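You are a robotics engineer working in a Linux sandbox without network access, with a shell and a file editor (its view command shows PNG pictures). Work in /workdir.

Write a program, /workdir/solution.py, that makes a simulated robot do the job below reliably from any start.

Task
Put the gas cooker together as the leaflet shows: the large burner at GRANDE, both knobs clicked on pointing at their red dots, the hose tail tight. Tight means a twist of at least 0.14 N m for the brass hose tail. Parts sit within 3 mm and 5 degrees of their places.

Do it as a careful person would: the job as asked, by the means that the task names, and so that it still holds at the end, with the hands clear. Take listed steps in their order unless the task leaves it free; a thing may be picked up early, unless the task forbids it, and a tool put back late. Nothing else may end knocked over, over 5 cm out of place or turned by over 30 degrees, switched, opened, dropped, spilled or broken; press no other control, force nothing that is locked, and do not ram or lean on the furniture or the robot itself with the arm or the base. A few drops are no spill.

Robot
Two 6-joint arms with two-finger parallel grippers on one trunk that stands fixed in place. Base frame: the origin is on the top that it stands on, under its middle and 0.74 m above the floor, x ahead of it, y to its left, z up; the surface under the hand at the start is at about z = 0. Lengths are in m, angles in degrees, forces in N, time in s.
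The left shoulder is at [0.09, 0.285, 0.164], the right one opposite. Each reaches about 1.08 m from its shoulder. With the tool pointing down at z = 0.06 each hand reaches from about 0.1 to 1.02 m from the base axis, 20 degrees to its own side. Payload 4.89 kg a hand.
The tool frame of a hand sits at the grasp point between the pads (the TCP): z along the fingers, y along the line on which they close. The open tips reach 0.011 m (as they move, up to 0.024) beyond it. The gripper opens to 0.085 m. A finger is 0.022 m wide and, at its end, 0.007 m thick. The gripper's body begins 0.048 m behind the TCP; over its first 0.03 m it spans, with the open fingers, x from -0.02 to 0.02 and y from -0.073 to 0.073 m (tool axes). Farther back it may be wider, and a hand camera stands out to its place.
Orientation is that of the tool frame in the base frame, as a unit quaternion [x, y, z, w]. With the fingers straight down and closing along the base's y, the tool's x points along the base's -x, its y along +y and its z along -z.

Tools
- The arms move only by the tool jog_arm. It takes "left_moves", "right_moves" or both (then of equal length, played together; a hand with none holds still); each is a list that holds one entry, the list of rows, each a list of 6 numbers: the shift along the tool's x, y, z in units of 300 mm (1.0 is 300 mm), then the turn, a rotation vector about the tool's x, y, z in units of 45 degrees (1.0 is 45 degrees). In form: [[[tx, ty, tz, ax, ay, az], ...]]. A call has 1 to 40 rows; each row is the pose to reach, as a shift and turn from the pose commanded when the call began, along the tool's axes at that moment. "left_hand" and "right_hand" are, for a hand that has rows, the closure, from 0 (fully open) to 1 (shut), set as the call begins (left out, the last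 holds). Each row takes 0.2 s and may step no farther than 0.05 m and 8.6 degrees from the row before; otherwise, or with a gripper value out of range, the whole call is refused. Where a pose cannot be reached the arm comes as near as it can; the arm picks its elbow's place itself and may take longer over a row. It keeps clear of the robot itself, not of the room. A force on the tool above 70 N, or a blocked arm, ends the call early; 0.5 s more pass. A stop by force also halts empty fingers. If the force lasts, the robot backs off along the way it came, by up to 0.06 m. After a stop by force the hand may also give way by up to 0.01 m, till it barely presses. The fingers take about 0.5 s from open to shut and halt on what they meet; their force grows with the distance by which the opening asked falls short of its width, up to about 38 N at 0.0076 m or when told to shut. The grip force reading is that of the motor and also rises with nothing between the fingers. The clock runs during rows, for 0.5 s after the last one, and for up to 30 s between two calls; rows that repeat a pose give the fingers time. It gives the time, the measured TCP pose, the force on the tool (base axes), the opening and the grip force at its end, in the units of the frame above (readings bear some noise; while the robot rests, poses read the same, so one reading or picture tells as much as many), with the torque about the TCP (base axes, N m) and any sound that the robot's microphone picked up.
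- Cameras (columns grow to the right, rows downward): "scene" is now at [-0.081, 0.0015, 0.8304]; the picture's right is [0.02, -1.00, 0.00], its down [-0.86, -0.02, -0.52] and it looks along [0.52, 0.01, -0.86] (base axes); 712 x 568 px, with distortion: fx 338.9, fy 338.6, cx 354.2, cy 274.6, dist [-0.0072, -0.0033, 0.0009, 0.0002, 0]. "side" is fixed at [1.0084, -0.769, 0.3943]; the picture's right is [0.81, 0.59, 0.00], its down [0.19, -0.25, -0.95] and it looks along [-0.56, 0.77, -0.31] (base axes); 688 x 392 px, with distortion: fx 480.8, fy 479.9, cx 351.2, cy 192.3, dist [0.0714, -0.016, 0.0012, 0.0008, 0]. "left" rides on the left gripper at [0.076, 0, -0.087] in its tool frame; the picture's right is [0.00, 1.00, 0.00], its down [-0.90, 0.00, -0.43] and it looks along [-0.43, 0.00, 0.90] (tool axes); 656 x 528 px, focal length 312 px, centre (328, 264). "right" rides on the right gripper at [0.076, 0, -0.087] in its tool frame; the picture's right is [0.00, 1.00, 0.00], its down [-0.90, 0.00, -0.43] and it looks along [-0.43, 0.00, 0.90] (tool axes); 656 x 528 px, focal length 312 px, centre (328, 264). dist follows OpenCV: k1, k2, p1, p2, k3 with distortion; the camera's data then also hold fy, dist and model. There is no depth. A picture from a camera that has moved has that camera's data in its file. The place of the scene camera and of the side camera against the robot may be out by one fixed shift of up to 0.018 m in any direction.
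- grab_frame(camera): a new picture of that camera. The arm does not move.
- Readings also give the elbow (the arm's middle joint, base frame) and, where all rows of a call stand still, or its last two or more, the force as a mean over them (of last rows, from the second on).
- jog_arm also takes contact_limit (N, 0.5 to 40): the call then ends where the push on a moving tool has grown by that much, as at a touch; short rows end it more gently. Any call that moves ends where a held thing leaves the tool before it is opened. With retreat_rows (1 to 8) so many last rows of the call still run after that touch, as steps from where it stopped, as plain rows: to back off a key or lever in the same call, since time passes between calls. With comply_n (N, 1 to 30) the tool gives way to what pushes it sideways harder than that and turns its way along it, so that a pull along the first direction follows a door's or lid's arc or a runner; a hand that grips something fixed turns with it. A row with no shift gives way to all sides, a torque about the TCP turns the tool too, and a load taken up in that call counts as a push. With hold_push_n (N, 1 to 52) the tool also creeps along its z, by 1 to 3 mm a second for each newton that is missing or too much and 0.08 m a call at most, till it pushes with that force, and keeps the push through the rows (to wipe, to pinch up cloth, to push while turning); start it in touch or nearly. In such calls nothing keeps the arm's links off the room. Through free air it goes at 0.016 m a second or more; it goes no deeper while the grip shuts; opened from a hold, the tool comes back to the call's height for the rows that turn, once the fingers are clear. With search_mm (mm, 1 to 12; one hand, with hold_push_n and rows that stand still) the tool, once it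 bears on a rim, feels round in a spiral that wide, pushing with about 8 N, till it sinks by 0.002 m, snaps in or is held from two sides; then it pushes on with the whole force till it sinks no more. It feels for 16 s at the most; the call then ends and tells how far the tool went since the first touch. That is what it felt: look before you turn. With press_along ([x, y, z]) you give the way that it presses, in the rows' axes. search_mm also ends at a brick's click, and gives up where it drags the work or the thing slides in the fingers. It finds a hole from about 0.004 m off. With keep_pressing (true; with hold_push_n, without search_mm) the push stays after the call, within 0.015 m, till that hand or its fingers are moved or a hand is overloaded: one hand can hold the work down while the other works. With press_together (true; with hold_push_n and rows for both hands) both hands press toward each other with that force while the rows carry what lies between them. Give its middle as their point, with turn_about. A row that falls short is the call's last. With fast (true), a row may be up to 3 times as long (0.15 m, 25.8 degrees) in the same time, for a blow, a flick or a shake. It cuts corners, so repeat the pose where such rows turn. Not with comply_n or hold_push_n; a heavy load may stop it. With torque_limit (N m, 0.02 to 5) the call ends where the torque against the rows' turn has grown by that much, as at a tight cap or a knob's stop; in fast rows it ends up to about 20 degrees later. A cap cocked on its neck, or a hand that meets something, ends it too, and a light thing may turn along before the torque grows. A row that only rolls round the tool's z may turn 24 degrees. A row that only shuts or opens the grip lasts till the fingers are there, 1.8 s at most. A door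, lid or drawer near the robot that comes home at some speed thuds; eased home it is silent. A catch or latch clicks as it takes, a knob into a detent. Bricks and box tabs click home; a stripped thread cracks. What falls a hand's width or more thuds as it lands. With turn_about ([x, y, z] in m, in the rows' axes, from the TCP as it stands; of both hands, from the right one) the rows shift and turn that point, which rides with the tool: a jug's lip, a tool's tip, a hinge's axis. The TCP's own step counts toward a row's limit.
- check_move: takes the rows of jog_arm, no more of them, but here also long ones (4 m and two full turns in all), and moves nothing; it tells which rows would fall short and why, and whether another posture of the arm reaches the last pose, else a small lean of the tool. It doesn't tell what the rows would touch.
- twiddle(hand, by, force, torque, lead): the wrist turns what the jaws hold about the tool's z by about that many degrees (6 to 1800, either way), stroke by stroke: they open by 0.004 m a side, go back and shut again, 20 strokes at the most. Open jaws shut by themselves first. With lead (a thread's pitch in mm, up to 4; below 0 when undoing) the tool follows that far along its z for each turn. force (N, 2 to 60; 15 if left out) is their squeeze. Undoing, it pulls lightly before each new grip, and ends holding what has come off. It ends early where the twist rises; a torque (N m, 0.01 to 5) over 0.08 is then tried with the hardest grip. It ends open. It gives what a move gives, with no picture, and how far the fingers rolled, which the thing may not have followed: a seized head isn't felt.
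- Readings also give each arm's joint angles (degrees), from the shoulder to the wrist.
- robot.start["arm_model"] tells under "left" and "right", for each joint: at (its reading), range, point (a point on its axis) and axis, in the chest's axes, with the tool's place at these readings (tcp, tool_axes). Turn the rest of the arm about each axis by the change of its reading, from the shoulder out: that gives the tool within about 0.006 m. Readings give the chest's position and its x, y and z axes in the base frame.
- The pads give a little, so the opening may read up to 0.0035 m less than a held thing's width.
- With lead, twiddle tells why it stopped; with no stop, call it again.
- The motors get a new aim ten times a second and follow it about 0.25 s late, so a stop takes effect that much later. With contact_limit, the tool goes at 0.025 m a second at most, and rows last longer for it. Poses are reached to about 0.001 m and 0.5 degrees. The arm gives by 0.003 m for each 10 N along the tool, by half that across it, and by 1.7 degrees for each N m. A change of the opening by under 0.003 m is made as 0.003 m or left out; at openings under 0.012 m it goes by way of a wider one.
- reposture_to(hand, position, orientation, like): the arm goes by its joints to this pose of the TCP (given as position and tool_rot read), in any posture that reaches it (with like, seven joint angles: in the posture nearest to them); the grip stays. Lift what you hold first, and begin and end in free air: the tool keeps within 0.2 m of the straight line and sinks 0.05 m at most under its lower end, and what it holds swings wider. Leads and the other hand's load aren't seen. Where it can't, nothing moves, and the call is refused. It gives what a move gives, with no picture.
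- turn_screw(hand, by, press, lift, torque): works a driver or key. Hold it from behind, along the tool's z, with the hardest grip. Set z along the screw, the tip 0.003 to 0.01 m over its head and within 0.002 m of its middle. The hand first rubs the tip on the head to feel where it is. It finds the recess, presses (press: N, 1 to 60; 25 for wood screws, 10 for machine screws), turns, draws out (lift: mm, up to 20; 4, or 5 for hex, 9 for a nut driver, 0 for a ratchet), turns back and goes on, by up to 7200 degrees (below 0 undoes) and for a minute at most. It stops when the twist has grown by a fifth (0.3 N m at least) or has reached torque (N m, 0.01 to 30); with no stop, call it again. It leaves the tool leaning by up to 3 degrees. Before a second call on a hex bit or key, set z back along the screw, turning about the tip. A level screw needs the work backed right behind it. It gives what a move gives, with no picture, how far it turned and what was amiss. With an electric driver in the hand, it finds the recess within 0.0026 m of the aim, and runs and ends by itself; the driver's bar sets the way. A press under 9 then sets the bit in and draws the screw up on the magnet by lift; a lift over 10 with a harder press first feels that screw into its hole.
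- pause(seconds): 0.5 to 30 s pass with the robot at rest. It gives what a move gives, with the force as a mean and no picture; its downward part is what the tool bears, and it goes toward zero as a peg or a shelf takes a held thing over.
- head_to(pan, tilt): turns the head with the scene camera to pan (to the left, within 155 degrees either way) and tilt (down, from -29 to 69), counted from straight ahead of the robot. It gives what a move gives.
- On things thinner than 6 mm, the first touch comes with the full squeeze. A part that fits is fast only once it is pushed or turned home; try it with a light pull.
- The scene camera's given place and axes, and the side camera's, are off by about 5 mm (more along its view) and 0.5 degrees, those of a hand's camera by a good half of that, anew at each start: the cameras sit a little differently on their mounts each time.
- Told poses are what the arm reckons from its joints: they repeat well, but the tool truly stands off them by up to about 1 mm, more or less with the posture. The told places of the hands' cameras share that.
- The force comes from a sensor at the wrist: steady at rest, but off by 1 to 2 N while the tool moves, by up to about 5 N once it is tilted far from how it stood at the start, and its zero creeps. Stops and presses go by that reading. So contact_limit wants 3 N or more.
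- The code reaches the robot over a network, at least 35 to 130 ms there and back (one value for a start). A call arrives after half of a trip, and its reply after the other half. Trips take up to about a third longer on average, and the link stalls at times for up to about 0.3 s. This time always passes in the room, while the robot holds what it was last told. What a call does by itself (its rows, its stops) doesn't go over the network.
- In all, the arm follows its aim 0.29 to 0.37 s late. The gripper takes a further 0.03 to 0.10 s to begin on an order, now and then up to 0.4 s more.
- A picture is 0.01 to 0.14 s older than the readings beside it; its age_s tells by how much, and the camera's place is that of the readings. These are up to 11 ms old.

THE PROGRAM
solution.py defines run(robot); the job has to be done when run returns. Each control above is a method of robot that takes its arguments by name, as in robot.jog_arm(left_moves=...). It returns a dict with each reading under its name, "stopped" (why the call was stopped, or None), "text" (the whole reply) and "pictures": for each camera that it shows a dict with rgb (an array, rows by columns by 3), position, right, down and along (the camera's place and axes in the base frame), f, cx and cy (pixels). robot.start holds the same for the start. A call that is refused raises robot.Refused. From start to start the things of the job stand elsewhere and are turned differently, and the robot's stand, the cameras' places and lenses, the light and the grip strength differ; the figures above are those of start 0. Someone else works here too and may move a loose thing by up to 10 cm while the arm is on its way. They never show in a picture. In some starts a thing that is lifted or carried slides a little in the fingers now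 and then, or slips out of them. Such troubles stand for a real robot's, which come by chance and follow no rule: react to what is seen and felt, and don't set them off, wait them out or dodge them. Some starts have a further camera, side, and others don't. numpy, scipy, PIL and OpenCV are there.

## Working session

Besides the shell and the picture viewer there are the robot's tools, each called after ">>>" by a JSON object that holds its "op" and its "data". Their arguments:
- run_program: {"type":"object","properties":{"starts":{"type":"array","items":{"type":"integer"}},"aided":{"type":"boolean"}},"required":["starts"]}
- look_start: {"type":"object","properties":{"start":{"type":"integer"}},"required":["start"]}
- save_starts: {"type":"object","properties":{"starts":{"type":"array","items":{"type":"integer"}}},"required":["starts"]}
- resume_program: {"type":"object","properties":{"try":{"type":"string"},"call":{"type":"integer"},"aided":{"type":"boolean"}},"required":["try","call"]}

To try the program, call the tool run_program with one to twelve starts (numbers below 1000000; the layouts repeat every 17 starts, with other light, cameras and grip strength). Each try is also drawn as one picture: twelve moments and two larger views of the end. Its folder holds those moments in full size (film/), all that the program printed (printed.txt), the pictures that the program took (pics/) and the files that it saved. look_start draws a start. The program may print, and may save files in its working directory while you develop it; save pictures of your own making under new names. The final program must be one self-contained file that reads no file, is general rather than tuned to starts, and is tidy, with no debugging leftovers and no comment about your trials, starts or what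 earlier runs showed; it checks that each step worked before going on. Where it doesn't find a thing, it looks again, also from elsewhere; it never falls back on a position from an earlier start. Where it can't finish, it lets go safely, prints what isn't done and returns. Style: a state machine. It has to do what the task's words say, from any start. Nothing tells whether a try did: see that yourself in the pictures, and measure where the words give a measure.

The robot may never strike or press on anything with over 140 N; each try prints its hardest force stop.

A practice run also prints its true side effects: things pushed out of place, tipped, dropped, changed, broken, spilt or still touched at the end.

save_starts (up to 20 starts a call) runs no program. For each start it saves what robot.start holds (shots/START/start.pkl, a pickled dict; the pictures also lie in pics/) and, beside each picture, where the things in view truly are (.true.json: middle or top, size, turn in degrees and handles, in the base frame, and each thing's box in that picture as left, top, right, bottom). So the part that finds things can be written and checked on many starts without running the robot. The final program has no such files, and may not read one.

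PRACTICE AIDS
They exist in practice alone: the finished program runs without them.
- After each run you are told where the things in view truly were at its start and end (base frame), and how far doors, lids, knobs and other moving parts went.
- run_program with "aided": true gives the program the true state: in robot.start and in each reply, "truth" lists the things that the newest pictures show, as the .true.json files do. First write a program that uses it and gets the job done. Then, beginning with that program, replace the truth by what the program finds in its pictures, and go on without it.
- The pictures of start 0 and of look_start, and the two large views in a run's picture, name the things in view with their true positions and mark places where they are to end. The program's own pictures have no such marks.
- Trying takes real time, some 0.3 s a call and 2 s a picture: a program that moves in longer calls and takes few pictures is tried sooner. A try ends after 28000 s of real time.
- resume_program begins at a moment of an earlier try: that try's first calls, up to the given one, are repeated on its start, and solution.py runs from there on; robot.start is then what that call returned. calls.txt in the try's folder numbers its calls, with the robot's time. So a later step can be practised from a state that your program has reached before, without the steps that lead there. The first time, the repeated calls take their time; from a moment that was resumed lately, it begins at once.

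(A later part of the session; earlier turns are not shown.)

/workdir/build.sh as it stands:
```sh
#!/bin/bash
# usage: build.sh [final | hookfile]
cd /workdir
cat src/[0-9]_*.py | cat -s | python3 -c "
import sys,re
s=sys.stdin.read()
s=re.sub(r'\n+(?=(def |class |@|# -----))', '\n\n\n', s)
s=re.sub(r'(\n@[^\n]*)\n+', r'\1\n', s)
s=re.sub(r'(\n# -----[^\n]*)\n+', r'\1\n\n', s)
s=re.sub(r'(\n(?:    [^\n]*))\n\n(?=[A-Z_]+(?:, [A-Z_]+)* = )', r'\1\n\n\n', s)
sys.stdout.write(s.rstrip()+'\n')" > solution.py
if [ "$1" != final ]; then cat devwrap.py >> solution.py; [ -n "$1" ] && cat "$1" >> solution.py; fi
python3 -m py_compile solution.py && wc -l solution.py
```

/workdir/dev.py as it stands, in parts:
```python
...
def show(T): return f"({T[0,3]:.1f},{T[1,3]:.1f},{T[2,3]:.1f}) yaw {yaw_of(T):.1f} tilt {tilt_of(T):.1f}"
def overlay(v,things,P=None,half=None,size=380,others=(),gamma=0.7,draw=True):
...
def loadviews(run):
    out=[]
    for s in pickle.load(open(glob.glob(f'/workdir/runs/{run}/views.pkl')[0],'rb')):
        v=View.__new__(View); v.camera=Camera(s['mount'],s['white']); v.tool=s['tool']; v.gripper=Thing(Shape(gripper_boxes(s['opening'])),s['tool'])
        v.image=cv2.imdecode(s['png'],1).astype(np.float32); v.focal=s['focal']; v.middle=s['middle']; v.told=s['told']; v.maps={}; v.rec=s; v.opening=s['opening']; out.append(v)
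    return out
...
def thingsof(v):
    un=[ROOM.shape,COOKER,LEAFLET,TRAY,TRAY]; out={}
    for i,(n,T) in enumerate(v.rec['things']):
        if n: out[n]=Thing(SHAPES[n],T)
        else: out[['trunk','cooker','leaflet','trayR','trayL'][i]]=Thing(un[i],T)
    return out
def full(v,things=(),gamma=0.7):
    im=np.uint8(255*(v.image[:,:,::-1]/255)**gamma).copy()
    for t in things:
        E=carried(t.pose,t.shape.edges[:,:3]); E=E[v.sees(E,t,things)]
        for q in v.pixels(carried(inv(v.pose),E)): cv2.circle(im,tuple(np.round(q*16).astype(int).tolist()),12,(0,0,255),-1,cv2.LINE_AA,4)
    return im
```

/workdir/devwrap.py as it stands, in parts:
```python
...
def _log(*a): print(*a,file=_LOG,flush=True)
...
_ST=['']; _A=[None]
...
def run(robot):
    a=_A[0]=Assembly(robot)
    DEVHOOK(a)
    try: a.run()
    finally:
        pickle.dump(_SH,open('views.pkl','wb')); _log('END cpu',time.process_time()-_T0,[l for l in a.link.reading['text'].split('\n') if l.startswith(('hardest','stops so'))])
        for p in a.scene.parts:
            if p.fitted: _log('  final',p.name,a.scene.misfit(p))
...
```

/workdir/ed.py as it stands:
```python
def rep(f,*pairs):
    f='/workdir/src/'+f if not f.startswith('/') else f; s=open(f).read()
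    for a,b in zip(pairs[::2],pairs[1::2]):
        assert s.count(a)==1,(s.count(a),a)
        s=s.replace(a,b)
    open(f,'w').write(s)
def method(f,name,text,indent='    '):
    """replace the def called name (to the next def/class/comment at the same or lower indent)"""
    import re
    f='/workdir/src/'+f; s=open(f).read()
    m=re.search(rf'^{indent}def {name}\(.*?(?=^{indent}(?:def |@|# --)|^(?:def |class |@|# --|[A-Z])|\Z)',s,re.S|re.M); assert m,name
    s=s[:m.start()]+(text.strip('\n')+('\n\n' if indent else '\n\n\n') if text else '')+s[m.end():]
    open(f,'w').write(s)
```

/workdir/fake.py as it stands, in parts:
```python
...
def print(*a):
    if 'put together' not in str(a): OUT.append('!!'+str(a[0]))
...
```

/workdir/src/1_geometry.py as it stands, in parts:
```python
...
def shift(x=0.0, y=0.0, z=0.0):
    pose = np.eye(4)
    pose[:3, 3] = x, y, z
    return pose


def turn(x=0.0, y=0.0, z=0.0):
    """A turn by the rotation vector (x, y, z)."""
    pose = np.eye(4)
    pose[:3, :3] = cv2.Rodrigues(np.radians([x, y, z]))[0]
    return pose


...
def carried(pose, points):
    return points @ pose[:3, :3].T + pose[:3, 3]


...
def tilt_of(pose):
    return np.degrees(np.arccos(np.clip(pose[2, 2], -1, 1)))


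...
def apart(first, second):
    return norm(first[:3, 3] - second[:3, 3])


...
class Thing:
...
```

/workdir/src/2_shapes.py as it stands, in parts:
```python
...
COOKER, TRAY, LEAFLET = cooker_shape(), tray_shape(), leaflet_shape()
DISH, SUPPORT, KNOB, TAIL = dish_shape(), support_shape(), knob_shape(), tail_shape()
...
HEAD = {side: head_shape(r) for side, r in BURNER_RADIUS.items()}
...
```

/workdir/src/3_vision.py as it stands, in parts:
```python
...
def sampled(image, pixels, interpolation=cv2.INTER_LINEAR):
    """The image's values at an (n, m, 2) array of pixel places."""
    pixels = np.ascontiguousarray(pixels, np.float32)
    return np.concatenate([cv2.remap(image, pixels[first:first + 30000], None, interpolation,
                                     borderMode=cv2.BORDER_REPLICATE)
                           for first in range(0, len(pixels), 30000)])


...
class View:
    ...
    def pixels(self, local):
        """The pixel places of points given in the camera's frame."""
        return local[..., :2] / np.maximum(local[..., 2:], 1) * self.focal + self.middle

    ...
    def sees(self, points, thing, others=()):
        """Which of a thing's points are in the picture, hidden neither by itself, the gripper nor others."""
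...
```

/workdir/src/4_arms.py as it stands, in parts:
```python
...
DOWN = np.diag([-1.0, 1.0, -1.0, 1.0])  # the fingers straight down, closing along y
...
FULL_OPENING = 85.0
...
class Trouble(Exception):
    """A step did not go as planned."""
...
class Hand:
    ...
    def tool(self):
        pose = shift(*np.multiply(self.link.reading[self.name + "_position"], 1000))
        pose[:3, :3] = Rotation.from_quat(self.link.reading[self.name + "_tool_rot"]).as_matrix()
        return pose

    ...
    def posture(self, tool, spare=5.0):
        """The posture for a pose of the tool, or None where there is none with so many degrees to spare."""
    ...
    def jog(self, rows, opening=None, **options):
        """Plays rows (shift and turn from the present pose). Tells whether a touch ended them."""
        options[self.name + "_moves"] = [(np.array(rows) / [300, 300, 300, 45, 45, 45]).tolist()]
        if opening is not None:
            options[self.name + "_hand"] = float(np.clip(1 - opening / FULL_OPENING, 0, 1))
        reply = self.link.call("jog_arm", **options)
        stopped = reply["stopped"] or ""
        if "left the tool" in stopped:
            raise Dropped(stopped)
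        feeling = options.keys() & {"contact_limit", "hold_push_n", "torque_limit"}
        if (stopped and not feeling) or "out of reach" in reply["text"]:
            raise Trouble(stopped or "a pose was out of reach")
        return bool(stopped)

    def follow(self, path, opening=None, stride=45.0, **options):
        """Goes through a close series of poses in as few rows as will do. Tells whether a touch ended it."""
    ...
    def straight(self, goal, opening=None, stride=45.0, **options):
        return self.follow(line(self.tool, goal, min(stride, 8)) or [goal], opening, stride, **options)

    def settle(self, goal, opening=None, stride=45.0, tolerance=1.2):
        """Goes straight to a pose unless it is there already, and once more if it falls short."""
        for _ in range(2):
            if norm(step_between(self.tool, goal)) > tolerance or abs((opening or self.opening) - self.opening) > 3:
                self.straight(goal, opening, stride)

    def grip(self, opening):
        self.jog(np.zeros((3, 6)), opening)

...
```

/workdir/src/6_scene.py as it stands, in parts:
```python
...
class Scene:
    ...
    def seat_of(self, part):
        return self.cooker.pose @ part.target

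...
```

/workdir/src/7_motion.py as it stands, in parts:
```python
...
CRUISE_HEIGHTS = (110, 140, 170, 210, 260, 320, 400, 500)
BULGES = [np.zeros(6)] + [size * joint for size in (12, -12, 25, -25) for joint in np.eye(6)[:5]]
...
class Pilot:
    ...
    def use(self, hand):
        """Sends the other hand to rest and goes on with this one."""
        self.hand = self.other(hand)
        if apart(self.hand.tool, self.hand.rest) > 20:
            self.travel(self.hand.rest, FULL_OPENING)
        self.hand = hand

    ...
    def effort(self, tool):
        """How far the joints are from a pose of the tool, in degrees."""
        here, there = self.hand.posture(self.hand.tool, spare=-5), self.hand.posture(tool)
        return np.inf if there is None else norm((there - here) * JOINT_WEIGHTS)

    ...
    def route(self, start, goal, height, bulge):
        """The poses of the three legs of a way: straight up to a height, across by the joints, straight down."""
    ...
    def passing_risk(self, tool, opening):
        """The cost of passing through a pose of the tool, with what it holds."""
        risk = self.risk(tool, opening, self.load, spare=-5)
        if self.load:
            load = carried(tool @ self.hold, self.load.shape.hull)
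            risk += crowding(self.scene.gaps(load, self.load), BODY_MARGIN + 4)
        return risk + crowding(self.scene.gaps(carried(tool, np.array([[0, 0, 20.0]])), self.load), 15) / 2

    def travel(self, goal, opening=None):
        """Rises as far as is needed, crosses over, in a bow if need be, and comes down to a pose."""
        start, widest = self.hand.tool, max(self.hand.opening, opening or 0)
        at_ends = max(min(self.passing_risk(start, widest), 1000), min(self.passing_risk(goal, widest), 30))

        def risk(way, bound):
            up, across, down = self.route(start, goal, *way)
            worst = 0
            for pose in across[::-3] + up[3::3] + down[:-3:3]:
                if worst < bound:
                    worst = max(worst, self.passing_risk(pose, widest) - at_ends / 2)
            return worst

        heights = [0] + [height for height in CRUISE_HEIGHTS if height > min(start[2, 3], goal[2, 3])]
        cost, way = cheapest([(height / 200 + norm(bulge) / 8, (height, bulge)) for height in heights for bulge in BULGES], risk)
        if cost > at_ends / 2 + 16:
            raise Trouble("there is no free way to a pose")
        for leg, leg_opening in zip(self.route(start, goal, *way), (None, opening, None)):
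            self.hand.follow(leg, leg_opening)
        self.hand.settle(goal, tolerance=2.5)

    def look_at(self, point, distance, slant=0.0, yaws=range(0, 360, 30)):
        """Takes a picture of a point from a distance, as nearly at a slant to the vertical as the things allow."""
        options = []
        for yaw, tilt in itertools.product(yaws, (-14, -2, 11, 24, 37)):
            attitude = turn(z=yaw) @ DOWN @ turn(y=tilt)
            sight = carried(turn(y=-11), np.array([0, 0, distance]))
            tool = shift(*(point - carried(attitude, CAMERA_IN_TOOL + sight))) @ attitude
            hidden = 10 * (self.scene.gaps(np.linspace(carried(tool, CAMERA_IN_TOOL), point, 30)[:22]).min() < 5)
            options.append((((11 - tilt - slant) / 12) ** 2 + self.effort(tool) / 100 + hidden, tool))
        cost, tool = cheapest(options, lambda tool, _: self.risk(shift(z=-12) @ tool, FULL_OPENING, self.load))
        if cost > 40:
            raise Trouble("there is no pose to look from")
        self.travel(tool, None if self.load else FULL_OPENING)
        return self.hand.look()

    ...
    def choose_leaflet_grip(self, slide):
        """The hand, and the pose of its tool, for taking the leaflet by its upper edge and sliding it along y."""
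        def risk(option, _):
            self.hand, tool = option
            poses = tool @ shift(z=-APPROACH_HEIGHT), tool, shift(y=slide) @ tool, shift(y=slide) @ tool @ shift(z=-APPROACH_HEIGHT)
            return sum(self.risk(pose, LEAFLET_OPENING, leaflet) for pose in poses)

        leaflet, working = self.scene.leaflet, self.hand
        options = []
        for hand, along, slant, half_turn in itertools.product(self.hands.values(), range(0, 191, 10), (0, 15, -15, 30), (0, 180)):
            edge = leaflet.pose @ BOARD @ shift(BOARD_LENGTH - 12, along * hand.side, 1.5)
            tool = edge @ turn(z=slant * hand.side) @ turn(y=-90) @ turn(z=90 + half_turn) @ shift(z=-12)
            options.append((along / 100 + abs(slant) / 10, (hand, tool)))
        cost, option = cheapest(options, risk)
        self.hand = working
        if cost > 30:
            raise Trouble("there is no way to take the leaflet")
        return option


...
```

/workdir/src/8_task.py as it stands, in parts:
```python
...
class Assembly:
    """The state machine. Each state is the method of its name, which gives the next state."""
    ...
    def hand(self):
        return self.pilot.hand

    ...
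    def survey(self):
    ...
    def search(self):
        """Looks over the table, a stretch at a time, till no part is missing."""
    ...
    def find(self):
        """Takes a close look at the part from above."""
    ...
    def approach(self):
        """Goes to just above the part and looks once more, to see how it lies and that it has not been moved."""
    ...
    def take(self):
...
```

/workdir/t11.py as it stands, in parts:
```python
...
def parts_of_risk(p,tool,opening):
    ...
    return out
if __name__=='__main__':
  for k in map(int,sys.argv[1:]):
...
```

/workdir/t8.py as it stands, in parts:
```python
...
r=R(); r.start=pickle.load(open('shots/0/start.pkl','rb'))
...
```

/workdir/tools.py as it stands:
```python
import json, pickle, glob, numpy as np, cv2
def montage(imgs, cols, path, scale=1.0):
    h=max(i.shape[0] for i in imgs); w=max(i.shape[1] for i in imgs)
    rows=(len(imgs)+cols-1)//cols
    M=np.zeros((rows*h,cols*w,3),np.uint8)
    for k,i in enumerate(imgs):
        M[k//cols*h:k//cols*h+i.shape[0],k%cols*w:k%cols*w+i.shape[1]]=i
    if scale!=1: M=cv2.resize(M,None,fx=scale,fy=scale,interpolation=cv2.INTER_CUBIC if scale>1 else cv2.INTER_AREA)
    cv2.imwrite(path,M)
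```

```bash
cd /workdir && cat > t13.py <<'EOF'
from dev import *
vs=loadviews('019_start4'); v=vs[70]; th=thingsof(v); t=th['the hose tail']
a=overlay(v,[Thing(TAIL,shift(652.3,31.5,99.8)@turn(y=2.5)),th['cooker']],P=(640,38,95),half=110,size=520)
b=overlay(v,[t],P=(640,38,95),half=110,size=520,draw=False)
cv2.imwrite('view/a.png',np.hstack([a,b]))
EOF
python3 t13.py; for k in 6 8 12 13 14 15 16 24 26 27; do grep -A9 "^SET the hose" runs/019_start$k/log.txt | grep -E "in axes|misfit" | sed "s/('in axes', array(//; s/moved//" | cut -c1-110 | tr '\n' ' ' | tr -s ' '; echo; done
```

```text
 fit 0.38 v1 (378.7,-206.5,104.5) y-62.8 t0.2 [-0.1, -0. , -0.1, -0. , 0.1, 0. ])) fit 0.43 v1 (379.9,-208.7,100.3) y-62.8 t2.7 [-2.9, 0. , 4.1, 0. , 2.6, -0. ])) misfit [0.2 5. 0.2 0. ] 
 fit 0.36 v1 (403.1,85.3,103.6) y-25.7 t0.2 [-0. , 0.1, -0. , 0. , 0.1, -0. ])) fit 0.40 v1 (402.7,85.5,103.7) y-25.7 t1.0 [ 0.2, 0.2, -0.1, 0.4, 0.9, 0. ])) misfit [0.5 5.3 0.4 0. ] 
 fit 0.39 v1 (405.8,87.1,104.1) y-25.8 t0.7 [ 0.2, -0. , 0.2, -0. , -0.4, 0. ])) fit 0.41 v1 (406.1,86.9,103.2) y-25.8 t0.2 [-0.2, -0.1, 1.1, 0.1, 0.4, 0. ])) misfit [0.2 5.2 0.2 0. ] 
 fit 0.34 v1 (344.1,148.6,104.1) y-27.5 t0.4 [-0.1, 0. , -0.1, 0. , 0.2, 0. ])) fit 0.35 v1 (343.9,148.7,104.4) y-27.5 t0.3 [ 0.1, 0.1, -0.4, 0.1, 0.1, 0. ])) misfit [0.4 4.9 0.4 0. ] 
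 fit 0.30 v1 (605.7,-191.5,104.2) y-39.5 t0.5 [ 0. , -0. , 0. , -0. , -0.1, -0. ])) fit 0.38 v1 (607.1,-192.8,100.2) y-39.5 t2.9 [-2.3, -0.2, 4.1, -0.2, 2.5, 0. ])) misfit [0.3 5.2 0.1 0. ] 
 fit 0.35 v1 (396.7,145.0,104.3) y-27.7 t0.1 [-0.1, -0. , -0.1, -0. , 0.1, 0. ])) fit 0.36 v1 (396.8,145.0,104.3) y-27.7 t0.3 [-0.2, -0. , -0.1, -0.1, -0.1, 0. ])) misfit [0.3 5.4 0.1 0. ] 
 fit 0.42 v1 (377.5,120.9,104.3) y-26.0 t0.3 [-0.1, -0. , -0.1, -0. , 0.3, -0. ])) fit 0.44 v1 (377.8,120.8,104.4) y-26.0 t0.5 [-0.3, -0. , -0.1, -0.1, -0.3, -0. ])) misfit [0.6 5.4 0.2 0. ] 
 fit 0.39 v1 (366.7,78.1,104.3) y-31.8 t0.2 [ 0. , 0.1, 0. , 0. , -0.1, 0. ])) fit 0.43 v1 (366.5,78.3,104.3) y-31.8 t0.3 [ 0.2, 0.2, -0. , 0.3, 0.2, 0. ])) misfit [0.3 5.7 0.2 0. ] 
 fit 0.34 v1 (367.9,92.5,104.0) y-27.3 t0.3 [-0. , -0.1, 0. , -0. , -0.1, -0. ])) fit 0.35 v1 (368.3,92.3,103.6) y-27.3 t0.6 [-0.5, -0.1, 0.4, -0.2, -0.5, 0. ])) misfit [0.1 5.3 0.3 0. ] 
 fit 0.32 v1 (392.3,35.9,103.9) y-26.0 t0.7 [-0.3, -0.1, -0.2, -0. , 0.5, 0. ])) fit 0.34 v1 (393.3,35.4,103.4) y-26.0 t0.1 [-1.3, -0. , 0.3, -0.3, -0.1, 0. ])) misfit [0.3 5.1 0.2 0. ] 
```

View /workdir/view/a.png

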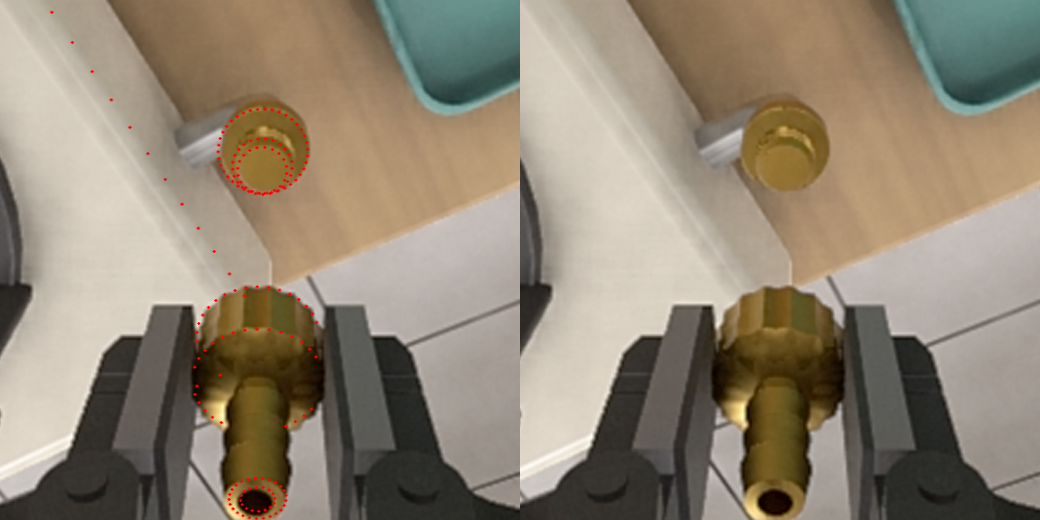

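```bash
cd /workdir && cat > slips.py <<'EOF'
import glob,re,sys
for d in sorted(glob.glob('runs/0*_start*')):
    if d[5:8]<sys.argv[1]: continue
    try: L=open(d+'/log.txt').read().split('\n')
    except: continue
    for i,l in enumerate(L):
        if l.startswith('SET'):
            f=[x for x in L[i+1:i+5] if 'in axes' in x]
            if len(f)<2: continue
            s=[float(x.split()[1]) for x in f]; m=[float(x) for x in re.search(r"array\(\[(.*?)\]",f[1]).group(1).split(',')]
            if s[1]>1.12*s[0]+0.01 and (abs(m[0])>0.9 or abs(m[2])>0.9 or abs(m[4])>2): print(d[5:],L[i+1].split()[-1],l[8:-7][-22:],s,'*' if s[1]>1.25*s[0]+0.03 else ' ',m[0],m[2],m[4])
EOF
python3 slips.py 016; cat runs/01[6-9]*/log.txt | grep -c "^SET"
```

```text
016_start0 18 small burner cap [0.62, 0.79]   -0.6 1.5 -5.1
016_start1 48 large burner cap [0.55, 0.63]   -0.9 2.0 -2.8
016_start1 52 e burner's pan support [0.09, 0.17] * 2.8 3.9 -0.8
016_start2 19 rge burner's drip dish [0.54, 0.67]   -1.0 1.2 -0.4
016_start2 63 large burner's knob [0.5, 0.7] * 0.8 0.3 -3.0
016_start2 75 hose tail [0.01, 0.06] * -0.7 6.0 -11.1
018_start0 18 small burner cap [0.6, 0.81] * -0.9 0.7 -5.9
018_start3 20 rge burner's drip dish [0.42, 0.62] * -1.4 0.5 -0.1
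018_start3 43 small flame ring [0.39, 0.51]   -1.3 -0.1 -0.6
018_start6 60 large burner's knob [0.45, 0.65] * -2.0 5.8 2.3
019_start0 18 small burner cap [0.63, 0.82] * -0.7 0.7 -5.0
019_start12 19 small burner cap [0.57, 0.73]   -0.7 -0.8 10.0
019_start12 24 rge burner's drip dish [0.25, 0.62] * -0.8 1.4 1.0
019_start12 36 large burner head [0.35, 0.57] * 0.2 2.7 0.3
019_start12 54 large burner cap [0.37, 0.63] * -1.6 2.5 1.6
019_start13 17 rge burner's drip dish [0.48, 0.59]   -1.1 0.7 0.2
019_start13 41 small burner cap [0.22, 0.37] * -1.9 7.3 -0.2
019_start13 45 large burner cap [0.61, 0.72]   -0.8 -0.0 2.5
019_start14 37 small flame ring [0.52, 0.6]   -1.0 1.9 -4.5
019_start14 41 small burner cap [0.51, 0.65]   -1.4 1.3 4.9
019_start14 57 large burner's knob [0.37, 0.82] * -0.6 4.6 -1.3
019_start14 61 small burner's knob [0.59, 0.71]   1.1 0.3 -2.0
019_start14 66 hose tail [0.3, 0.38]   -2.3 4.1 2.5
019_start15 20 all burner's drip dish [0.56, 0.78] * -1.2 0.0 -0.2
019_start16 45 small burner cap [0.52, 0.78] * -1.6 3.9 -1.5
019_start27 50 small burner cap [0.51, 0.65]   -0.4 -1.0 9.3
019_start4 42 small flame ring [0.53, 0.61]   -0.7 0.4 -2.4
019_start4 70 hose tail [0.21, 0.36] * -3.0 4.4 2.9
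019_start6 44 large burner cap [0.57, 0.69]   -0.9 1.1 -0.7
019_start6 48 e burner's pan support [0.19, 0.67] * 0.5 0.7 -6.8
019_start8 48 small burner cap [0.5, 0.59]   -1.3 1.8 -1.2
019_start8 68 small burner's knob [0.68, 0.8]   -1.1 2.2 -0.1
203
```

```bash
cd /workdir && sed -n 136,156p runs/019_start0/log.txt | cut -c1-200; python3 - <<'EOF'
from dev import *
vs=loadviews('019_start0'); idx=[i for i,v in enumerate(vs) if v.rec['state'].startswith(('FIND the large burner','NEXT'))]
print([(i,vs[i].rec['state'][:4]) for i in idx][:8])
cv2.imwrite('view/a.png',np.hstack([full(vs[idx[1]]),full(vs[idx[2]])]))
EOF
```

```text
   #68 t137 jog r n2 {'right_hand': 0.76} [ 573.1 -338.3   73. ] F [0.1, 0.3, 0.5] Tz 0.0 w 20.4 pan -5.9 j7 -6.1 
   #69 t140 jog r n9 {'contact_limit': 5} [ 573.5 -338.4   32.9] F [0.5, 0.9, 0.3] Tz -0.01 w 20.4 pan -5.9 j7 -6.1 
   #70 t141 jog r n3 {'right_hand': 1.0} [ 573.5 -338.4   32.8] F [0.1, 1.1, 0.3] Tz 0.01 w 5.3 pan -5.9 j7 -6.1 
   #71 t143 jog r n4  [ 573.  -338.3   53.4] F [0.4, 0.7, -0.6] Tz -0.04 w 5.3 pan -5.9 j7 -6.1 
CARRY the large burner's drip dish cpu 24
   #72 t144 jog r n3  [ 573.2 -338.3  109.7] F [0.0, 0.4, -1.3] Tz -0.02 w 5.3 pan -5.9 j7 -6.1 
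   #73 t147 jog r n8  [486.7 -89.9 127.7] F [0.5, -0.1, -0.3] Tz -0.03 w 0.0 pan 23.3 j7 -7.2 ['stopped in row 7 (right hand): the held thing left the tool; the commanded pose is now the measured one'
  TROUBLE stopped in row 7 (right hand): the held thing left the tool; the commanded pose is now the measured one
RECOVER the large burner's drip dish cpu 24
   #74 t148 jog r n5  [486.6 -89.9 172.4] F [0.4, 0.9, -0.7] Tz -0.06 w 0.0 pan 23.3 j7 -7.2 
NEXT the large burner's drip dish cpu 24
FIND the large burner's drip dish cpu 25
   #75 t150 jog r n3 {'right_hand': 0.0} [ 562.1 -105.1  177.6] F [-0.3, 0.3, -0.3] Tz -0.01 w 84.8 pan 19.8 j7 -9.7 
   #76 look 23
     fit  0.03 v1 (509.5,-141.0,67.2) y0.0 t0.3 moved [-0.3  0.   0.2 -0.3 -0.1  0. ]
     fit  0.28 v1 (549.5,-259.1,2.0) y-0.0 t1.4 moved [-0.3  0.9 -1.   0.3 -1.4 -0. ]
     fit  0.09 v1 (465.8,-99.6,67.3) y0.0 t0.2 moved [0.  0.5 0.3 0.2 0.  0. ]
     fit  0.09 v1 (465.2,-3.1,67.2) y-0.0 t1.1 moved [-0.5  0.9  0.2 -0.3  1.  -0. ]
  TROUBLE it is not where it was seen
RECOVER the large burner's drip dish cpu 25
NEXT the large burner's drip dish cpu 25
[(21, 'FIND'), (23, 'FIND'), (24, 'NEXT'), (25, 'NEXT'), (26, 'NEXT'), (27, 'NEXT'), (28, 'NEXT'), (29, 'NEXT')]
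```

View /workdir/view/a.png

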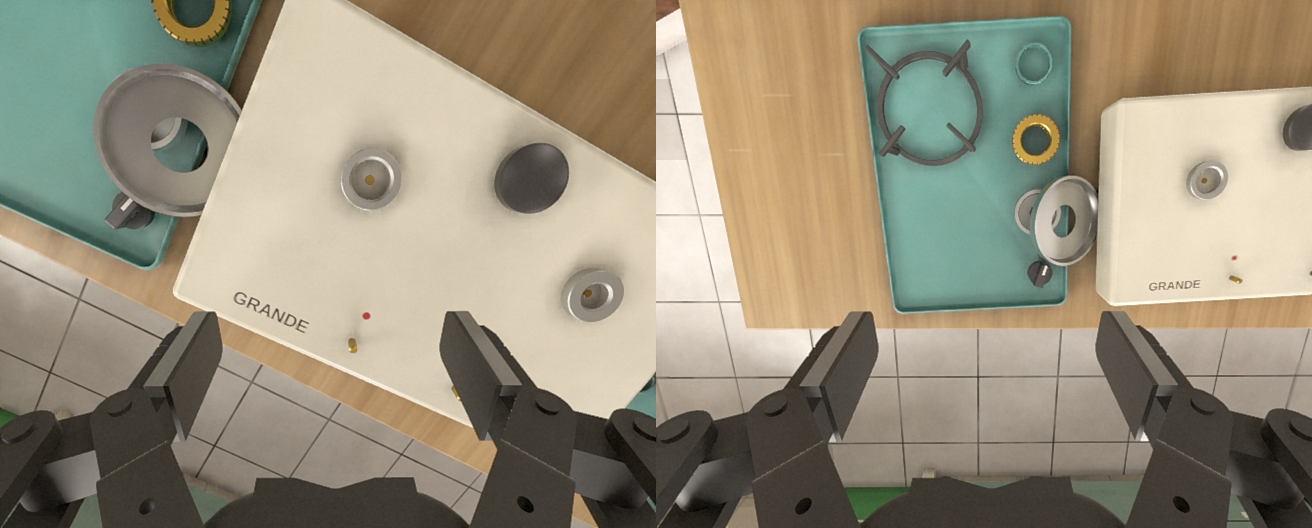

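```bash
cd /workdir && cat >> t11.py <<'EOF'
def restore(run,idx=-1):
    """an Assembly with the scene of a saved view"""
    v=loadviews(run)[idx]; th=thingsof(v); a=Assembly(r); s=a.scene
    s.cooker.pose,s.leaflet.pose=th['cooker'].pose,th['leaflet'].pose; s.trays[-1].pose,s.trays[1].pose=th['trayR'].pose,th['trayL'].pose
    for p in s.parts:
        if p.name in th: p.pose=th[p.name].pose; p.fitted=apart(p.pose,s.seat_of(p))<4
    rd=dict(r.start); a.link.reading=rd
    for h in a.pilot.hands.values():
        T=v.tool if h.name==v.rec['hand'] else h.rest
        rd[h.name+'_position']=T[:3,3]/1000; rd[h.name+'_tool_rot']=Rotation.from_matrix(T[:3,:3]).as_quat()
    a.pilot.hand=a.pilot.hands[v.rec['hand']]
    return a
EOF
cat > t14.py <<'EOF'
exec(open('t11.py').read().replace("if __name__=='__main__'","if 0"))
a=restore('019_start24'); p=a.pilot; print(show(a.scene.leaflet.pose),p.hand.name,show(p.hand.tool))
h,g=p.choose_leaflet_grip(-40); p.hand=h; goal=g@shift(z=-45); print(h.name,show(goal),h.posture(h.tool),h.posture(goal),p.passing_risk(goal,85),parts_of_risk(p,goal,85))
for height in (0,400,500):
  for b in BULGES[:1]+BULGES[11:]:
    up,across,down=p.route(h.tool,goal,height,b)
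    ps=up[3::3] + across[::-3] + down[:-3:3]; rs=[p.passing_risk(q,85) for q in ps]; i=np.argmax(rs)
    if rs[i]<60: print(height,b,round(rs[i],1),show(ps[i]),parts_of_risk(p,ps[i],85))
EOF
python3 t14.py; sed -n 622,630p runs/019_start24/log.txt | cut -c1-150; grep -A9 -m1 "^SLIDE" runs/019_start24/log.txt | cut -c1-150
```

```text
(268.9,-0.1,0.0) yaw 2.1 tilt 0.0 left (403.6,-162.2,225.5) yaw -152.5 tilt 168.9
left (88.4,153.3,302.8) yaw 92.1 tilt 150.0 [ 51.97  25.2   77.9   -1.83 -10.95  98.4 ] [ 80.96 -34.12 125.65  -3.98 -29.76   7.99] 0.0 []
0 [-25.  -0.  -0.  -0.  -0.  -0.] 56.6 (175.9,114.9,317.5) yaw 121.8 tilt 152.9 ['room/arm97 -9']
0 [ -0. -25.  -0.  -0.  -0.  -0.] 24.7 (153.8,102.3,436.2) yaw 162.0 tilt 161.3 ['room/arm97 -2']
     fit  0.71 v3 (449.5,-131.4,65.7) y-1.7 t0.2 moved [ 0.2 -0.3 -0.3  0.2  0.   0.1]
     fit  0.71 v3 (454.5,44.5,65.6) y-1.7 t0.1 moved [ 0.2  0.3 -0.3  0.1 -0.1 -0. ]
     fit  0.69 v3 (558.2,-91.6,67.6) y89.1 t0.3 moved [ 0.1 -0.3  0.2 -0.3  0.2  1. ]
     fit  0.74 v3 (560.8,-1.5,67.4) y88.7 t0.4 moved [ 0.3 -0.8 -0.4  0.6 -0.   0.2]
     fit  0.43 v3 (347.3,90.1,68.5) y-146.3 t0.4 moved [-0.3 -0.4  0.5 -0.1 -0.4 -0. ]
  inspected [('dish', [0.3, -0.2, 0.4, 0.0]), ('dish', [0.2, -0.0, 0.2, 0.0]), ('head', [0.7, -0.0, 0.5, 0.0]), ('head', [0.3, -0.4, 0.2, 0.0]), ('rin
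NEXT  cpu 55
SLIDE  cpu 55
  TROUBLE there is no free way to a pose
SLIDE the large burner's drip dish cpu 13
   #32 t64 jog r n10 {'right_hand': 0.0} [ 328.7 -250.5  599.5] F [0.5, 0.1, -0.6] Tz -0.02 w 85.1 pan 7.3 j7 7.0 
   #33 t68 jog l n13 {'left_hand': 0.6} [ 90.9 112.4 303.1] F [-0.1, 1.1, 0.1] Tz -0.12 w 34.4 pan 81.9 j7 -6.8 
   #34 t70 jog l n11 {'contact_limit': 4} [114.  113.6 263.7] F [-1.1, 0.8, 0.9] Tz -0.09 w 34.4 pan 77.0 j7 -12.3 
   #35 t72 jog l n3 {'left_hand': 1.0} [113.8 113.6 263.9] F [-0.9, 1.6, 0.5] Tz -0.13 w 2.9 pan 77.1 j7 -12.1 
   #36 t74 jog l n8 {'contact_limit': 15} [113.2 153.6 263.8] F [-0.9, 0.9, -0.2] Tz -0.3 w 3.2 pan 75.3 j7 -14.1 
   #37 t76 jog l n3 {'left_hand': 0.6} [113.2 153.7 263.8] F [0.1, 0.9, 0.1] Tz -0.11 w 34.0 pan 75.2 j7 -14.2 
   #38 t78 jog l n4  [ 91.4 152.9 303.3] F [-0.5, 1.9, -0.1] Tz -0.18 w 34.0 pan 80.2 j7 -8.5 
   #39 t82 jog l n15 {'left_hand': 0.0} [508.8  29.3 414.9] F [-0.1, -0.8, 0.4] Tz -0.01 w 85.1 pan 26.1 j7 25.8 
   #40 look 14
```

```bash
cd /workdir && cp -r src /tmp/src_019 && python3 - <<'EOF'
from ed import *
# --- routes
method('7_motion.py','travel','''
    def find_way(self, start, goal, opening):
        """The legs of a free way from pose to pose, as low and as little bowed as will do; None if there is none."""
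        at_ends = max(min(self.passing_risk(start, opening), 1000), min(self.passing_risk(goal, opening), 30))

        def risk(way, bound):
            up, across, down = self.route(start, goal, *way)
            worst = 0
            for pose in across[::-3] + up[3::3] + down[:-3:3]:
                if worst < bound:
                    worst = max(worst, self.passing_risk(pose, opening) - at_ends / 2)
            return worst

        heights = [0] + [height for height in CRUISE_HEIGHTS if height > min(start[2, 3], goal[2, 3])]
        ways = [(height / 200 + norm(bulge) / 8, (height, bulge)) for height in heights for bulge in BULGES]
        cost, way = cheapest(ways, risk, at_ends / 2 + 16)
        return way and self.route(start, goal, *way)

    def travel(self, goal, opening=None):
        """Goes to a pose by a free way, if need be by way of the pose of rest."""
        hand, widest = self.hand, max(self.hand.opening, opening or 0)
        for stops in ([hand.tool, goal], [hand.tool, hand.rest, goal]):
            ways = [self.find_way(start, end, widest) for start, end in itertools.pairwise(stops)]
            if all(ways):
                for up, across, down in ways:
                    hand.follow(up)
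                    hand.follow(across, opening)
                    hand.follow(down, stride=20)
                hand.settle(goal, tolerance=2.5)
                return
        raise Trouble("there is no free way to a pose")
''')
method('7_motion.py','cheapest','''
def cheapest(options, further_cost, limit=np.inf):
    """The (cost, option) with the least cost under a limit, once further_cost(option, bound) is added to each."""
    best = limit, None
    for cost, option in sorted(options, key=lambda entry: entry[0]):
        if cost >= best[0] - 0.3:
            break
        total = cost + further_cost(option, best[0] - cost)
        if total < best[0]:
            best = total, option
    return best
''',indent='')
rep('7_motion.py','''        cost, tool = cheapest(options, lambda tool, _: self.risk(shift(z=-12) @ tool, FULL_OPENING, self.load))
        if cost > 40:''','''        _, tool = cheapest(options, lambda tool, _: self.risk(shift(z=-12) @ tool, FULL_OPENING, self.load), 40)
        if tool is None:''',
'''        cost, option = cheapest(options, risk)
        self.hand = working
        if cost > 30:''','''        _, option = cheapest(options, risk, 30)
        self.hand = working
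        if option is None:''')
rep('4_arms.py','''            raise Trouble(stopped or "a pose was out of reach")
''','''            raise Trouble(stopped or "a pose was out of reach")
        if not feeling and np.any(rows) and norm(reply[self.name + "_force"]) > 15:
            raise Trouble("the hand bears on something")
''')
EOF
python3 - <<'EOF'
exec(open('/workdir/dev.py').read())
# steel against the plate, in the colour terms of the program
for run,idx in (('019_start0',23),('019_start13',24),('019_start8',26),('019_start15',25),('019_start27',30)):
    v=loadviews(run)[idx]; th=thingsof(v)
    ratio=np.log((cv2.blur(v.image,(3,3))+4)/(v.camera.white+4)); tone=np.dstack([ratio[...,1],ratio[...,0]-ratio[...,1],ratio[...,2]-ratio[...,1]])
    out={}
    for n,t in th.items():
        if t.shape in (COOKER,DISH,HEAD[1],HEAD[-1]):
            P=carried(t.pose,t.shape.spots[0][1]); P=P[v.sees(P,t,list(th.values()))]
            if len(P)>3: out.setdefault('plate' if t.shape is COOKER else 'steel',[]).extend(sampled(tone.astype(np.float32),v.pixels(carried(inv(v.pose),P))[None])[0])
    print(run,{k:np.percentile(x,[10,50,90],axis=0).T.round(2).tolist() for k,x in out.items()})
EOF
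```

```text
019_start0 {'plate': [[-0.02, 0.02, 0.06], [-0.0, 0.0, 0.01], [-0.01, -0.0, 0.0]], 'steel': [[-0.86, -0.51, 0.03], [-0.02, 0.01, 0.02], [-0.01, 0.02, 0.06]]}
019_start13 {'steel': [[-1.18, -0.42, -0.2], [-0.02, -0.02, -0.0], [0.04, 0.06, 0.07]]}
019_start8 {'plate': [[-1.36, -0.06, 0.0], [-0.01, 0.01, 0.02], [-0.02, -0.0, 0.01]], 'steel': [[-1.68, -0.6, -0.27], [-0.02, -0.0, 0.03], [-0.01, 0.06, 0.08]]}
019_start15 {'plate': [[-0.6, -0.18, -0.13], [0.0, 0.01, 0.02], [-0.03, -0.0, 0.0]], 'steel': [[-2.14, -0.91, -0.42], [-0.02, -0.0, 0.03], [-0.01, 0.05, 0.07]]}
019_start27 {'plate': [[-0.6, -0.12, 0.1], [-0.02, -0.0, 0.01], [-0.03, 0.0, 0.04]], 'steel': [[-1.66, -0.73, -0.3], [-0.04, -0.01, 0.01], [0.02, 0.07, 0.09]]}
```

```bash
cd /workdir && cat > hook_drop.py <<'EOF'
def run(robot):
    a=_A[0]=Assembly(robot); p=a.pilot; s=a.scene
    rng=np.random.default_rng(int(abs(robot.start['left_position'][0])*1e4))
    try:
        a.survey()
        order=[q for sh in (SUPPORT,DISH) for q in s.parts if q.shape is sh]
        order+=[q for q in s.parts if q.shape not in (SUPPORT,DISH)]
        for part in order:
            side=int(np.sign(part.pose[1,3])); a.part=part
            y0=s.trays[side].pose[1,3]
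            spot={SUPPORT:(390,y0+side*210),DISH:(460,side*75+s.cooker.pose[1,3]),KNOB:(530,y0-side*50),TAIL:(500,y0+side*190)}.get(part.shape)
            if spot is None: spot={'head':(540,y0+side*50),'ring':(450,y0+side*60),'cap':(380,y0+side*50)}[part.name.split()[-1]]
            try:
                p.use(p.hands['left' if side>0 else 'right'])
                a.find(); a.approach(); a.take()
                th=rng.choice([75,95,115,115]); opts=[]
                for yaw in range(0,360,15):
                    for sg in (1,-1):
                        for h in (60,90,120,150):
                            for t in (th,th-20):
                                T=turn(z=yaw)@DOWN@turn(y=sg*t); c=carried(T@p.hold,part.shape.edges[:,:3].mean(0))
                                T=shift(spot[0]-c[0],spot[1]-c[1],h+(66 if part.shape is DISH else 0))@T
                                opts.append((h/30+(th-t)/4+p.effort(T)/200,T))
                c,T=cheapest(opts,lambda T,_:p.passing_risk(T,85)+p.risk(T,85,part,10),20)
                p.travel(T); _log('DROP tilt',tilt_of(T@p.hold),T[2,3]); p.load=None; a.hand.grip(85); a.hand.straight(shift(z=60)@a.hand.tool@shift(z=-40))
                part.pose=shift(*spot,66 if part.shape is DISH else 3); _ST[0]='SEEK '+part.name
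                for yaw,slant in ((0,0),(70,25),(-70,25)):
                    p.look_at(part.pose[:3,3],300,slant,[yaw,yaw+20,yaw-20])
                _log('TRUTH',[t for t in a.link.reading.get('truth',[]) if part.name.split()[-1] in t['name']])
            except Trouble as t:
                _log('  TROUBLE',t); p.load=None
                try: a.hand.grip(85); a.hand.straight(shift(z=60)@a.hand.tool)
                except Trouble: pass
    finally: pickle.dump(_SH,open('views.pkl','wb'))
EOF
./build.sh hook_drop.py
```

```text
1677 solution.py
```

>>> {"op": "run_program", "data": {"starts": [9,11,15]}}

```text
start 9: the program ran to its end; ended at 513 s after 274 calls; force stops 0; side effects: none; picture: runs/020_start9/film.png
truly, at the start (base frame, m): gas cooker body middle [0.471, -0.023, 0.04], turned 93.0 degrees; steel drip dish middle [0.554, -0.402, 0.01], turned 88.0 degrees; large burner head middle [0.526, -0.286, 0.017], turned 88.0 degrees; large brass flame ring middle [0.444, -0.284, 0.012], turned 88.0 degrees; large black burner cap middle [0.364, -0.281, 0.012], turned 88.0 degrees; black pan support middle [0.402, -0.402, 0.031], turned 88.0 degrees; steel drip dish middle [0.557, 0.34, 0.01], turned 90.0 degrees; small burner head middle [0.525, 0.225, 0.017], turned 90.0 degrees; small brass flame ring middle [0.443, 0.225, 0.012], turned 90.0 degrees; small black burner cap middle [0.274, 0.259, 0.007], turned 158.0 degrees; black pan support middle [0.405, 0.344, 0.031], turned 90.0 degrees; black cooker knob middle [0.606, -0.284, 0.015], turned 68.0 degrees; black cooker knob middle [0.605, 0.22, 0.015], turned 110.0 degrees; brass hose tail middle [0.627, 0.278, 0.023], turned 90.0 degrees; small burner tray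 middle [0.485, 0.3, 0.007], turned 90.0 degrees; gas cooker leaflet middle [0.195, -0.007, 0.133], turned 90.0 degrees
truly, at the end (base frame, m): gas cooker body middle [0.471, -0.023, 0.04], turned 93.0 degrees; steel drip dish middle [0.439, -0.12, 0.078], turned -147.0 degrees; large burner head middle [0.508, -0.392, 0.016], turned 70.0 degrees; large brass flame ring middle [0.417, -0.401, 0.012], turned 105.0 degrees; large black burner cap middle [0.34, -0.367, 0.016], turned 24.0 degrees; black pan support middle [0.325, -0.463, 0.035], turned 80.0 degrees; steel drip dish middle [0.407, 0.024, 0.076], turned -160.0 degrees; small burner head middle [0.512, 0.333, 0.016], turned 167.0 degrees; small brass flame ring middle [0.496, 0.284, 0.012], turned 94.0 degrees; small black burner cap middle [0.358, 0.345, 0.011], turned -117.0 degrees; black pan support middle [0.297, 0.426, 0.034], turned 98.0 degrees; black cooker knob middle [0.536, -0.335, 0.015], turned 0.0 degrees; black cooker knob middle [0.539, 0.28, 0.015], turned -140.0 degrees; brass hose tail middle [0.494, 0.495, 0.01], turned 129.0 degrees; small burner tray middle [0.485, 0.3, 0.007], turned 90.0 degrees
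truly, parts that move: brown mailer left inner wall turns from 90 (shut) to 0 (open) degrees: 0 at the start, 0 to 0 on the way, 0 at the end

start 11: the program ran to its end; ended at 535 s after 287 calls; force stops 0; side effects: none; picture: runs/020_start11/film.png
truly, at the start (base frame, m): gas cooker body middle [0.461, -0.019, 0.04], turned 92.0 degrees; steel drip dish middle [0.557, -0.4, 0.01], turned 90.0 degrees; large burner head middle [0.525, -0.285, 0.017], turned 90.0 degrees; large brass flame ring middle [0.443, -0.285, 0.012], turned 90.0 degrees; large black burner cap middle [0.257, -0.303, 0.007], turned -81.0 degrees; black pan support middle [0.405, -0.404, 0.031], turned 90.0 degrees; steel drip dish middle [0.557, 0.34, 0.01], turned 90.0 degrees; small burner head middle [0.525, 0.225, 0.017], turned 90.0 degrees; small brass flame ring middle [0.452, 0.234, 0.012], turned -175.0 degrees; small black burner cap middle [0.363, 0.225, 0.012], turned 90.0 degrees; black pan support middle [0.405, 0.344, 0.031], turned 90.0 degrees; black cooker knob middle [0.605, -0.28, 0.015], turned 70.0 degrees; black cooker knob middle [0.605, 0.22, 0.015], turned 110.0 degrees; brass hose tail middle [0.627, 0.278, 0.023], turned 90.0 degrees; small burner tray middle [0.485, 0.3, 0.007], turned 90.0 degrees; large burner tray middle [0.485, -0.36, 0.007], turned 90.0 degrees
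truly, at the end (base frame, m): gas cooker body middle [0.461, -0.019, 0.04], turned 92.0 degrees; steel drip dish middle [0.488, -0.056, 0.076], turned 66.0 degrees; large burner head middle [0.508, -0.39, 0.016], turned 59.0 degrees; large brass flame ring middle [0.424, -0.406, 0.012], turned 118.0 degrees; large black burner cap middle [0.499, -0.297, 0.016], turned 160.0 degrees; black pan support middle [0.325, -0.469, 0.035], turned 73.0 degrees; steel drip dish middle [0.424, 0.096, 0.078], turned 111.0 degrees; small burner head middle [0.513, 0.335, 0.016], turned 169.0 degrees; small brass flame ring middle [0.42, 0.352, 0.012], turned -147.0 degrees; small black burner cap middle [0.357, 0.34, 0.011], turned 173.0 degrees; black pan support middle [0.346, 0.45, 0.034], turned 101.0 degrees; black cooker knob middle [0.552, -0.325, 0.015], turned 112.0 degrees; black cooker knob middle [0.531, 0.277, 0.015], turned -156.0 degrees; brass hose tail middle [0.5, 0.496, 0.01], turned 124.0 degrees; small burner tray middle [0.485, 0.3, 0.007], turned 90.0 degrees

start 15: the program ran to its end; ended at 564 s after 248 calls; force stops 0; side effects: none; picture: runs/020_start15/film.png
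truly, at the start (base frame, m): gas cooker body middle [0.498, 0.03, 0.04], turned 92.0 degrees; steel drip dish middle [0.574, -0.366, 0.01], turned 166.0 degrees; large burner head middle [0.525, -0.235, 0.017], turned 90.0 degrees; large brass flame ring middle [0.443, -0.235, 0.012], turned 90.0 degrees; large black burner cap middle [0.363, -0.235, 0.012], turned 90.0 degrees; black pan support middle [0.405, -0.354, 0.031], turned 90.0 degrees; steel drip dish middle [0.557, 0.39, 0.01], turned 90.0 degrees; small burner head middle [0.525, 0.275, 0.017], turned 90.0 degrees; small brass flame ring middle [0.467, 0.294, 0.012], turned -81.0 degrees; small black burner cap middle [0.363, 0.275, 0.012], turned 90.0 degrees; black pan support middle [0.405, 0.394, 0.031], turned 90.0 degrees; black cooker knob middle [0.605, -0.23, 0.015], turned 70.0 degrees; black cooker knob middle [0.605, 0.27, 0.015], turned 110.0 degrees; brass hose tail middle [0.627, 0.328, 0.023], turned 90.0 degrees; small burner tray middle [0.485, 0.35, 0.007], turned 90.0 degrees; gas cooker leaflet middle [0.185, 0.016, 0.133], turned 96.0 degrees
truly, at the end (base frame, m): gas cooker body middle [0.498, 0.03, 0.04], turned 92.0 degrees; steel drip dish middle [0.558, 0.013, 0.079], turned 0.0 degrees; large burner head middle [0.504, -0.338, 0.016], turned 59.0 degrees; large brass flame ring middle [0.413, -0.36, 0.012], turned 134.0 degrees; large black burner cap middle [0.333, -0.339, 0.016], turned 95.0 degrees; black pan support middle [0.317, -0.446, 0.034], turned 94.0 degrees; steel drip dish middle [0.486, 0.151, 0.078], turned 43.0 degrees; small burner head middle [0.515, 0.406, 0.016], turned 126.0 degrees; small brass flame ring middle [0.467, 0.294, 0.012], turned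 -84.0 degrees; small black burner cap middle [0.379, 0.416, 0.011], turned 56.0 degrees; black pan support middle [0.406, 0.393, 0.031], turned 90.0 degrees; black cooker knob middle [0.566, -0.298, 0.015], turned 63.0 degrees; black cooker knob middle [0.516, 0.321, 0.015], turned 9.0 degrees; brass hose tail middle [0.627, 0.327, 0.023], turned 90.0 degrees; small burner tray middle [0.485, 0.35, 0.007], turned 90.0 degrees
```

```bash
cd /workdir && grep -h -B3 "TROUBLE" runs/020_start*/log.txt | cut -c1-200; cat > t15.py <<'EOF'
from dev import *
import sys
D=[]
for k in (9,11,15):
    vs=loadviews(f'020_start{k}'); g={}
    for v in vs:
        if v.rec['state'].startswith('SEEK'): g.setdefault(v.rec['state'][5:],[]).append(v)
    D+=[(k,n,x) for n,x in g.items()]
if __name__=='__main__':
    ims=[]
    for k,n,x in D:
        v=x[0]; P=thingsof(v)[n].pose[:3,3]; im=overlay(v,[],P=P,half=150 if 'dish' in n or 'supp' in n else 80,size=210,draw=False); cv2.putText(im,f'{len(ims)} {n.split()[-1]}',(3,14),0,0.5,(0,0,255),1); ims.append(im)
    while len(ims)%7: ims.append(0*ims[0])
    cv2.imwrite('view/a.png',np.vstack([np.hstack(ims[i:i+7]) for i in range(0,len(ims),7)]))
EOF
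python3 t15.py
```

```text
   #58 t113 jog l n9 {'contact_limit': 5} [438.6 360.1  71.2] F [0.4, 0.0, 1.1] Tz 0.01 w 21.5 pan -4.1 j7 -48.0 
   #59 t114 jog l n3 {'left_hand': 1.0} [438.5 360.2  71.3] F [-0.4, 0.3, 1.0] Tz 0.02 w 4.7 pan -4.1 j7 -48.0 
   #60 t116 jog l n4  [438.4 360.   90.9] F [0.7, 0.6, -1.4] Tz 0.01 w 4.7 pan -4.1 j7 -48.1 
  TROUBLE there is no free way to a pose
--
   #166 t368 jog l n9 {'contact_limit': 5} [467.  293.6  34.3] F [-0.1, -0.1, 0.6] Tz 0.0 w 56.6 pan -0.5 j7 -15.4 
   #167 t370 jog l n3 {'left_hand': 1.0} [467.1 293.6  34.4] F [-0.8, -0.2, 3.6] Tz 0.01 w 39.8 pan -0.5 j7 -15.3 
   #168 t372 jog l n4  [466.6 293.6  53.7] F [-0.2, -0.2, -0.6] Tz -0.03 w 39.8 pan -0.5 j7 -15.4 
  TROUBLE there is no free way to a pose
--
   #219 t486 jog r n9 {'contact_limit': 5} [ 605.7 -230.1   40.1] F [-0.2, -0.9, 0.7] Tz -0.02 w 27.7 pan 5.8 j7 25.7 
   #220 t487 jog r n3 {'right_hand': 1.0} [ 605.6 -230.1   39.9] F [-0.4, -1.1, 0.7] Tz -0.01 w 0.0 pan 5.7 j7 25.1 
   #221 t489 jog r n3 {'right_hand': 0.67} [ 605.6 -230.    40.9] F [0.3, -0.9, 0.5] Tz -0.02 w 28.1 pan 5.7 j7 25.1 
  TROUBLE the fingers did not close on it
  TROUBLE the fingers did not close on it
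--
   #234 t514 jog l n5  [604.5 270.  209.8] F [0.0, -0.2, -0.2] Tz -0.03 w 12.1 pan 1.5 j7 22.5 
   #235 t517 jog l n11  [506.1 299.3 210.5] F [-1.7, 0.1, -0.5] Tz -0.02 w 12.1 pan -3.5 j7 -1.3 
   #236 t519 jog l n7  [507.2 297.7 124.2] F [-2.0, 0.3, -0.1] Tz -0.03 w 12.1 pan -3.2 j7 -0.8 ['left hand out of reach, approached as far as the arm can: row 6 (row 6: joint 4 at its end (1 is at th
  TROUBLE a pose was out of reach
--
   #244 t536 jog l n9 {'contact_limit': 5} [627.4 327.4  31.3] F [0.4, 0.4, 0.9] Tz 0.0 w 38.6 pan -4.3 j7 -4.3 
   #245 t538 jog l n3 {'left_hand': 1.0} [627.3 327.4  31.5] F [0.2, 0.5, 0.7] Tz 0.0 w 22.6 pan -4.3 j7 -4.3 
   #246 t539 jog l n4  [627.  327.4  51.2] F [0.3, 0.2, -0.2] Tz 0.0 w 22.6 pan -4.3 j7 -4.3 
  TROUBLE there is no free way to a pose
--
     fit  0.53 v1 (497.4,284.1,2.4) y0.0 t0.8 moved [ 0.4  0.9 -0.6 -0.2 -0.7  0. ]
     fit  0.03 v1 (470.4,278.4,2.6) y0.0 t0.2 moved [-0.5 -0.7 -0.4 -0.1  0.1  0. ]
     fit  0.04 v1 (483.2,289.5,2.5) y-0.0 t2.2 moved [ 0.2  0.3 -0.5  0.6  2.1 -0. ]
  TROUBLE it has been moved
  TROUBLE it has been moved
```

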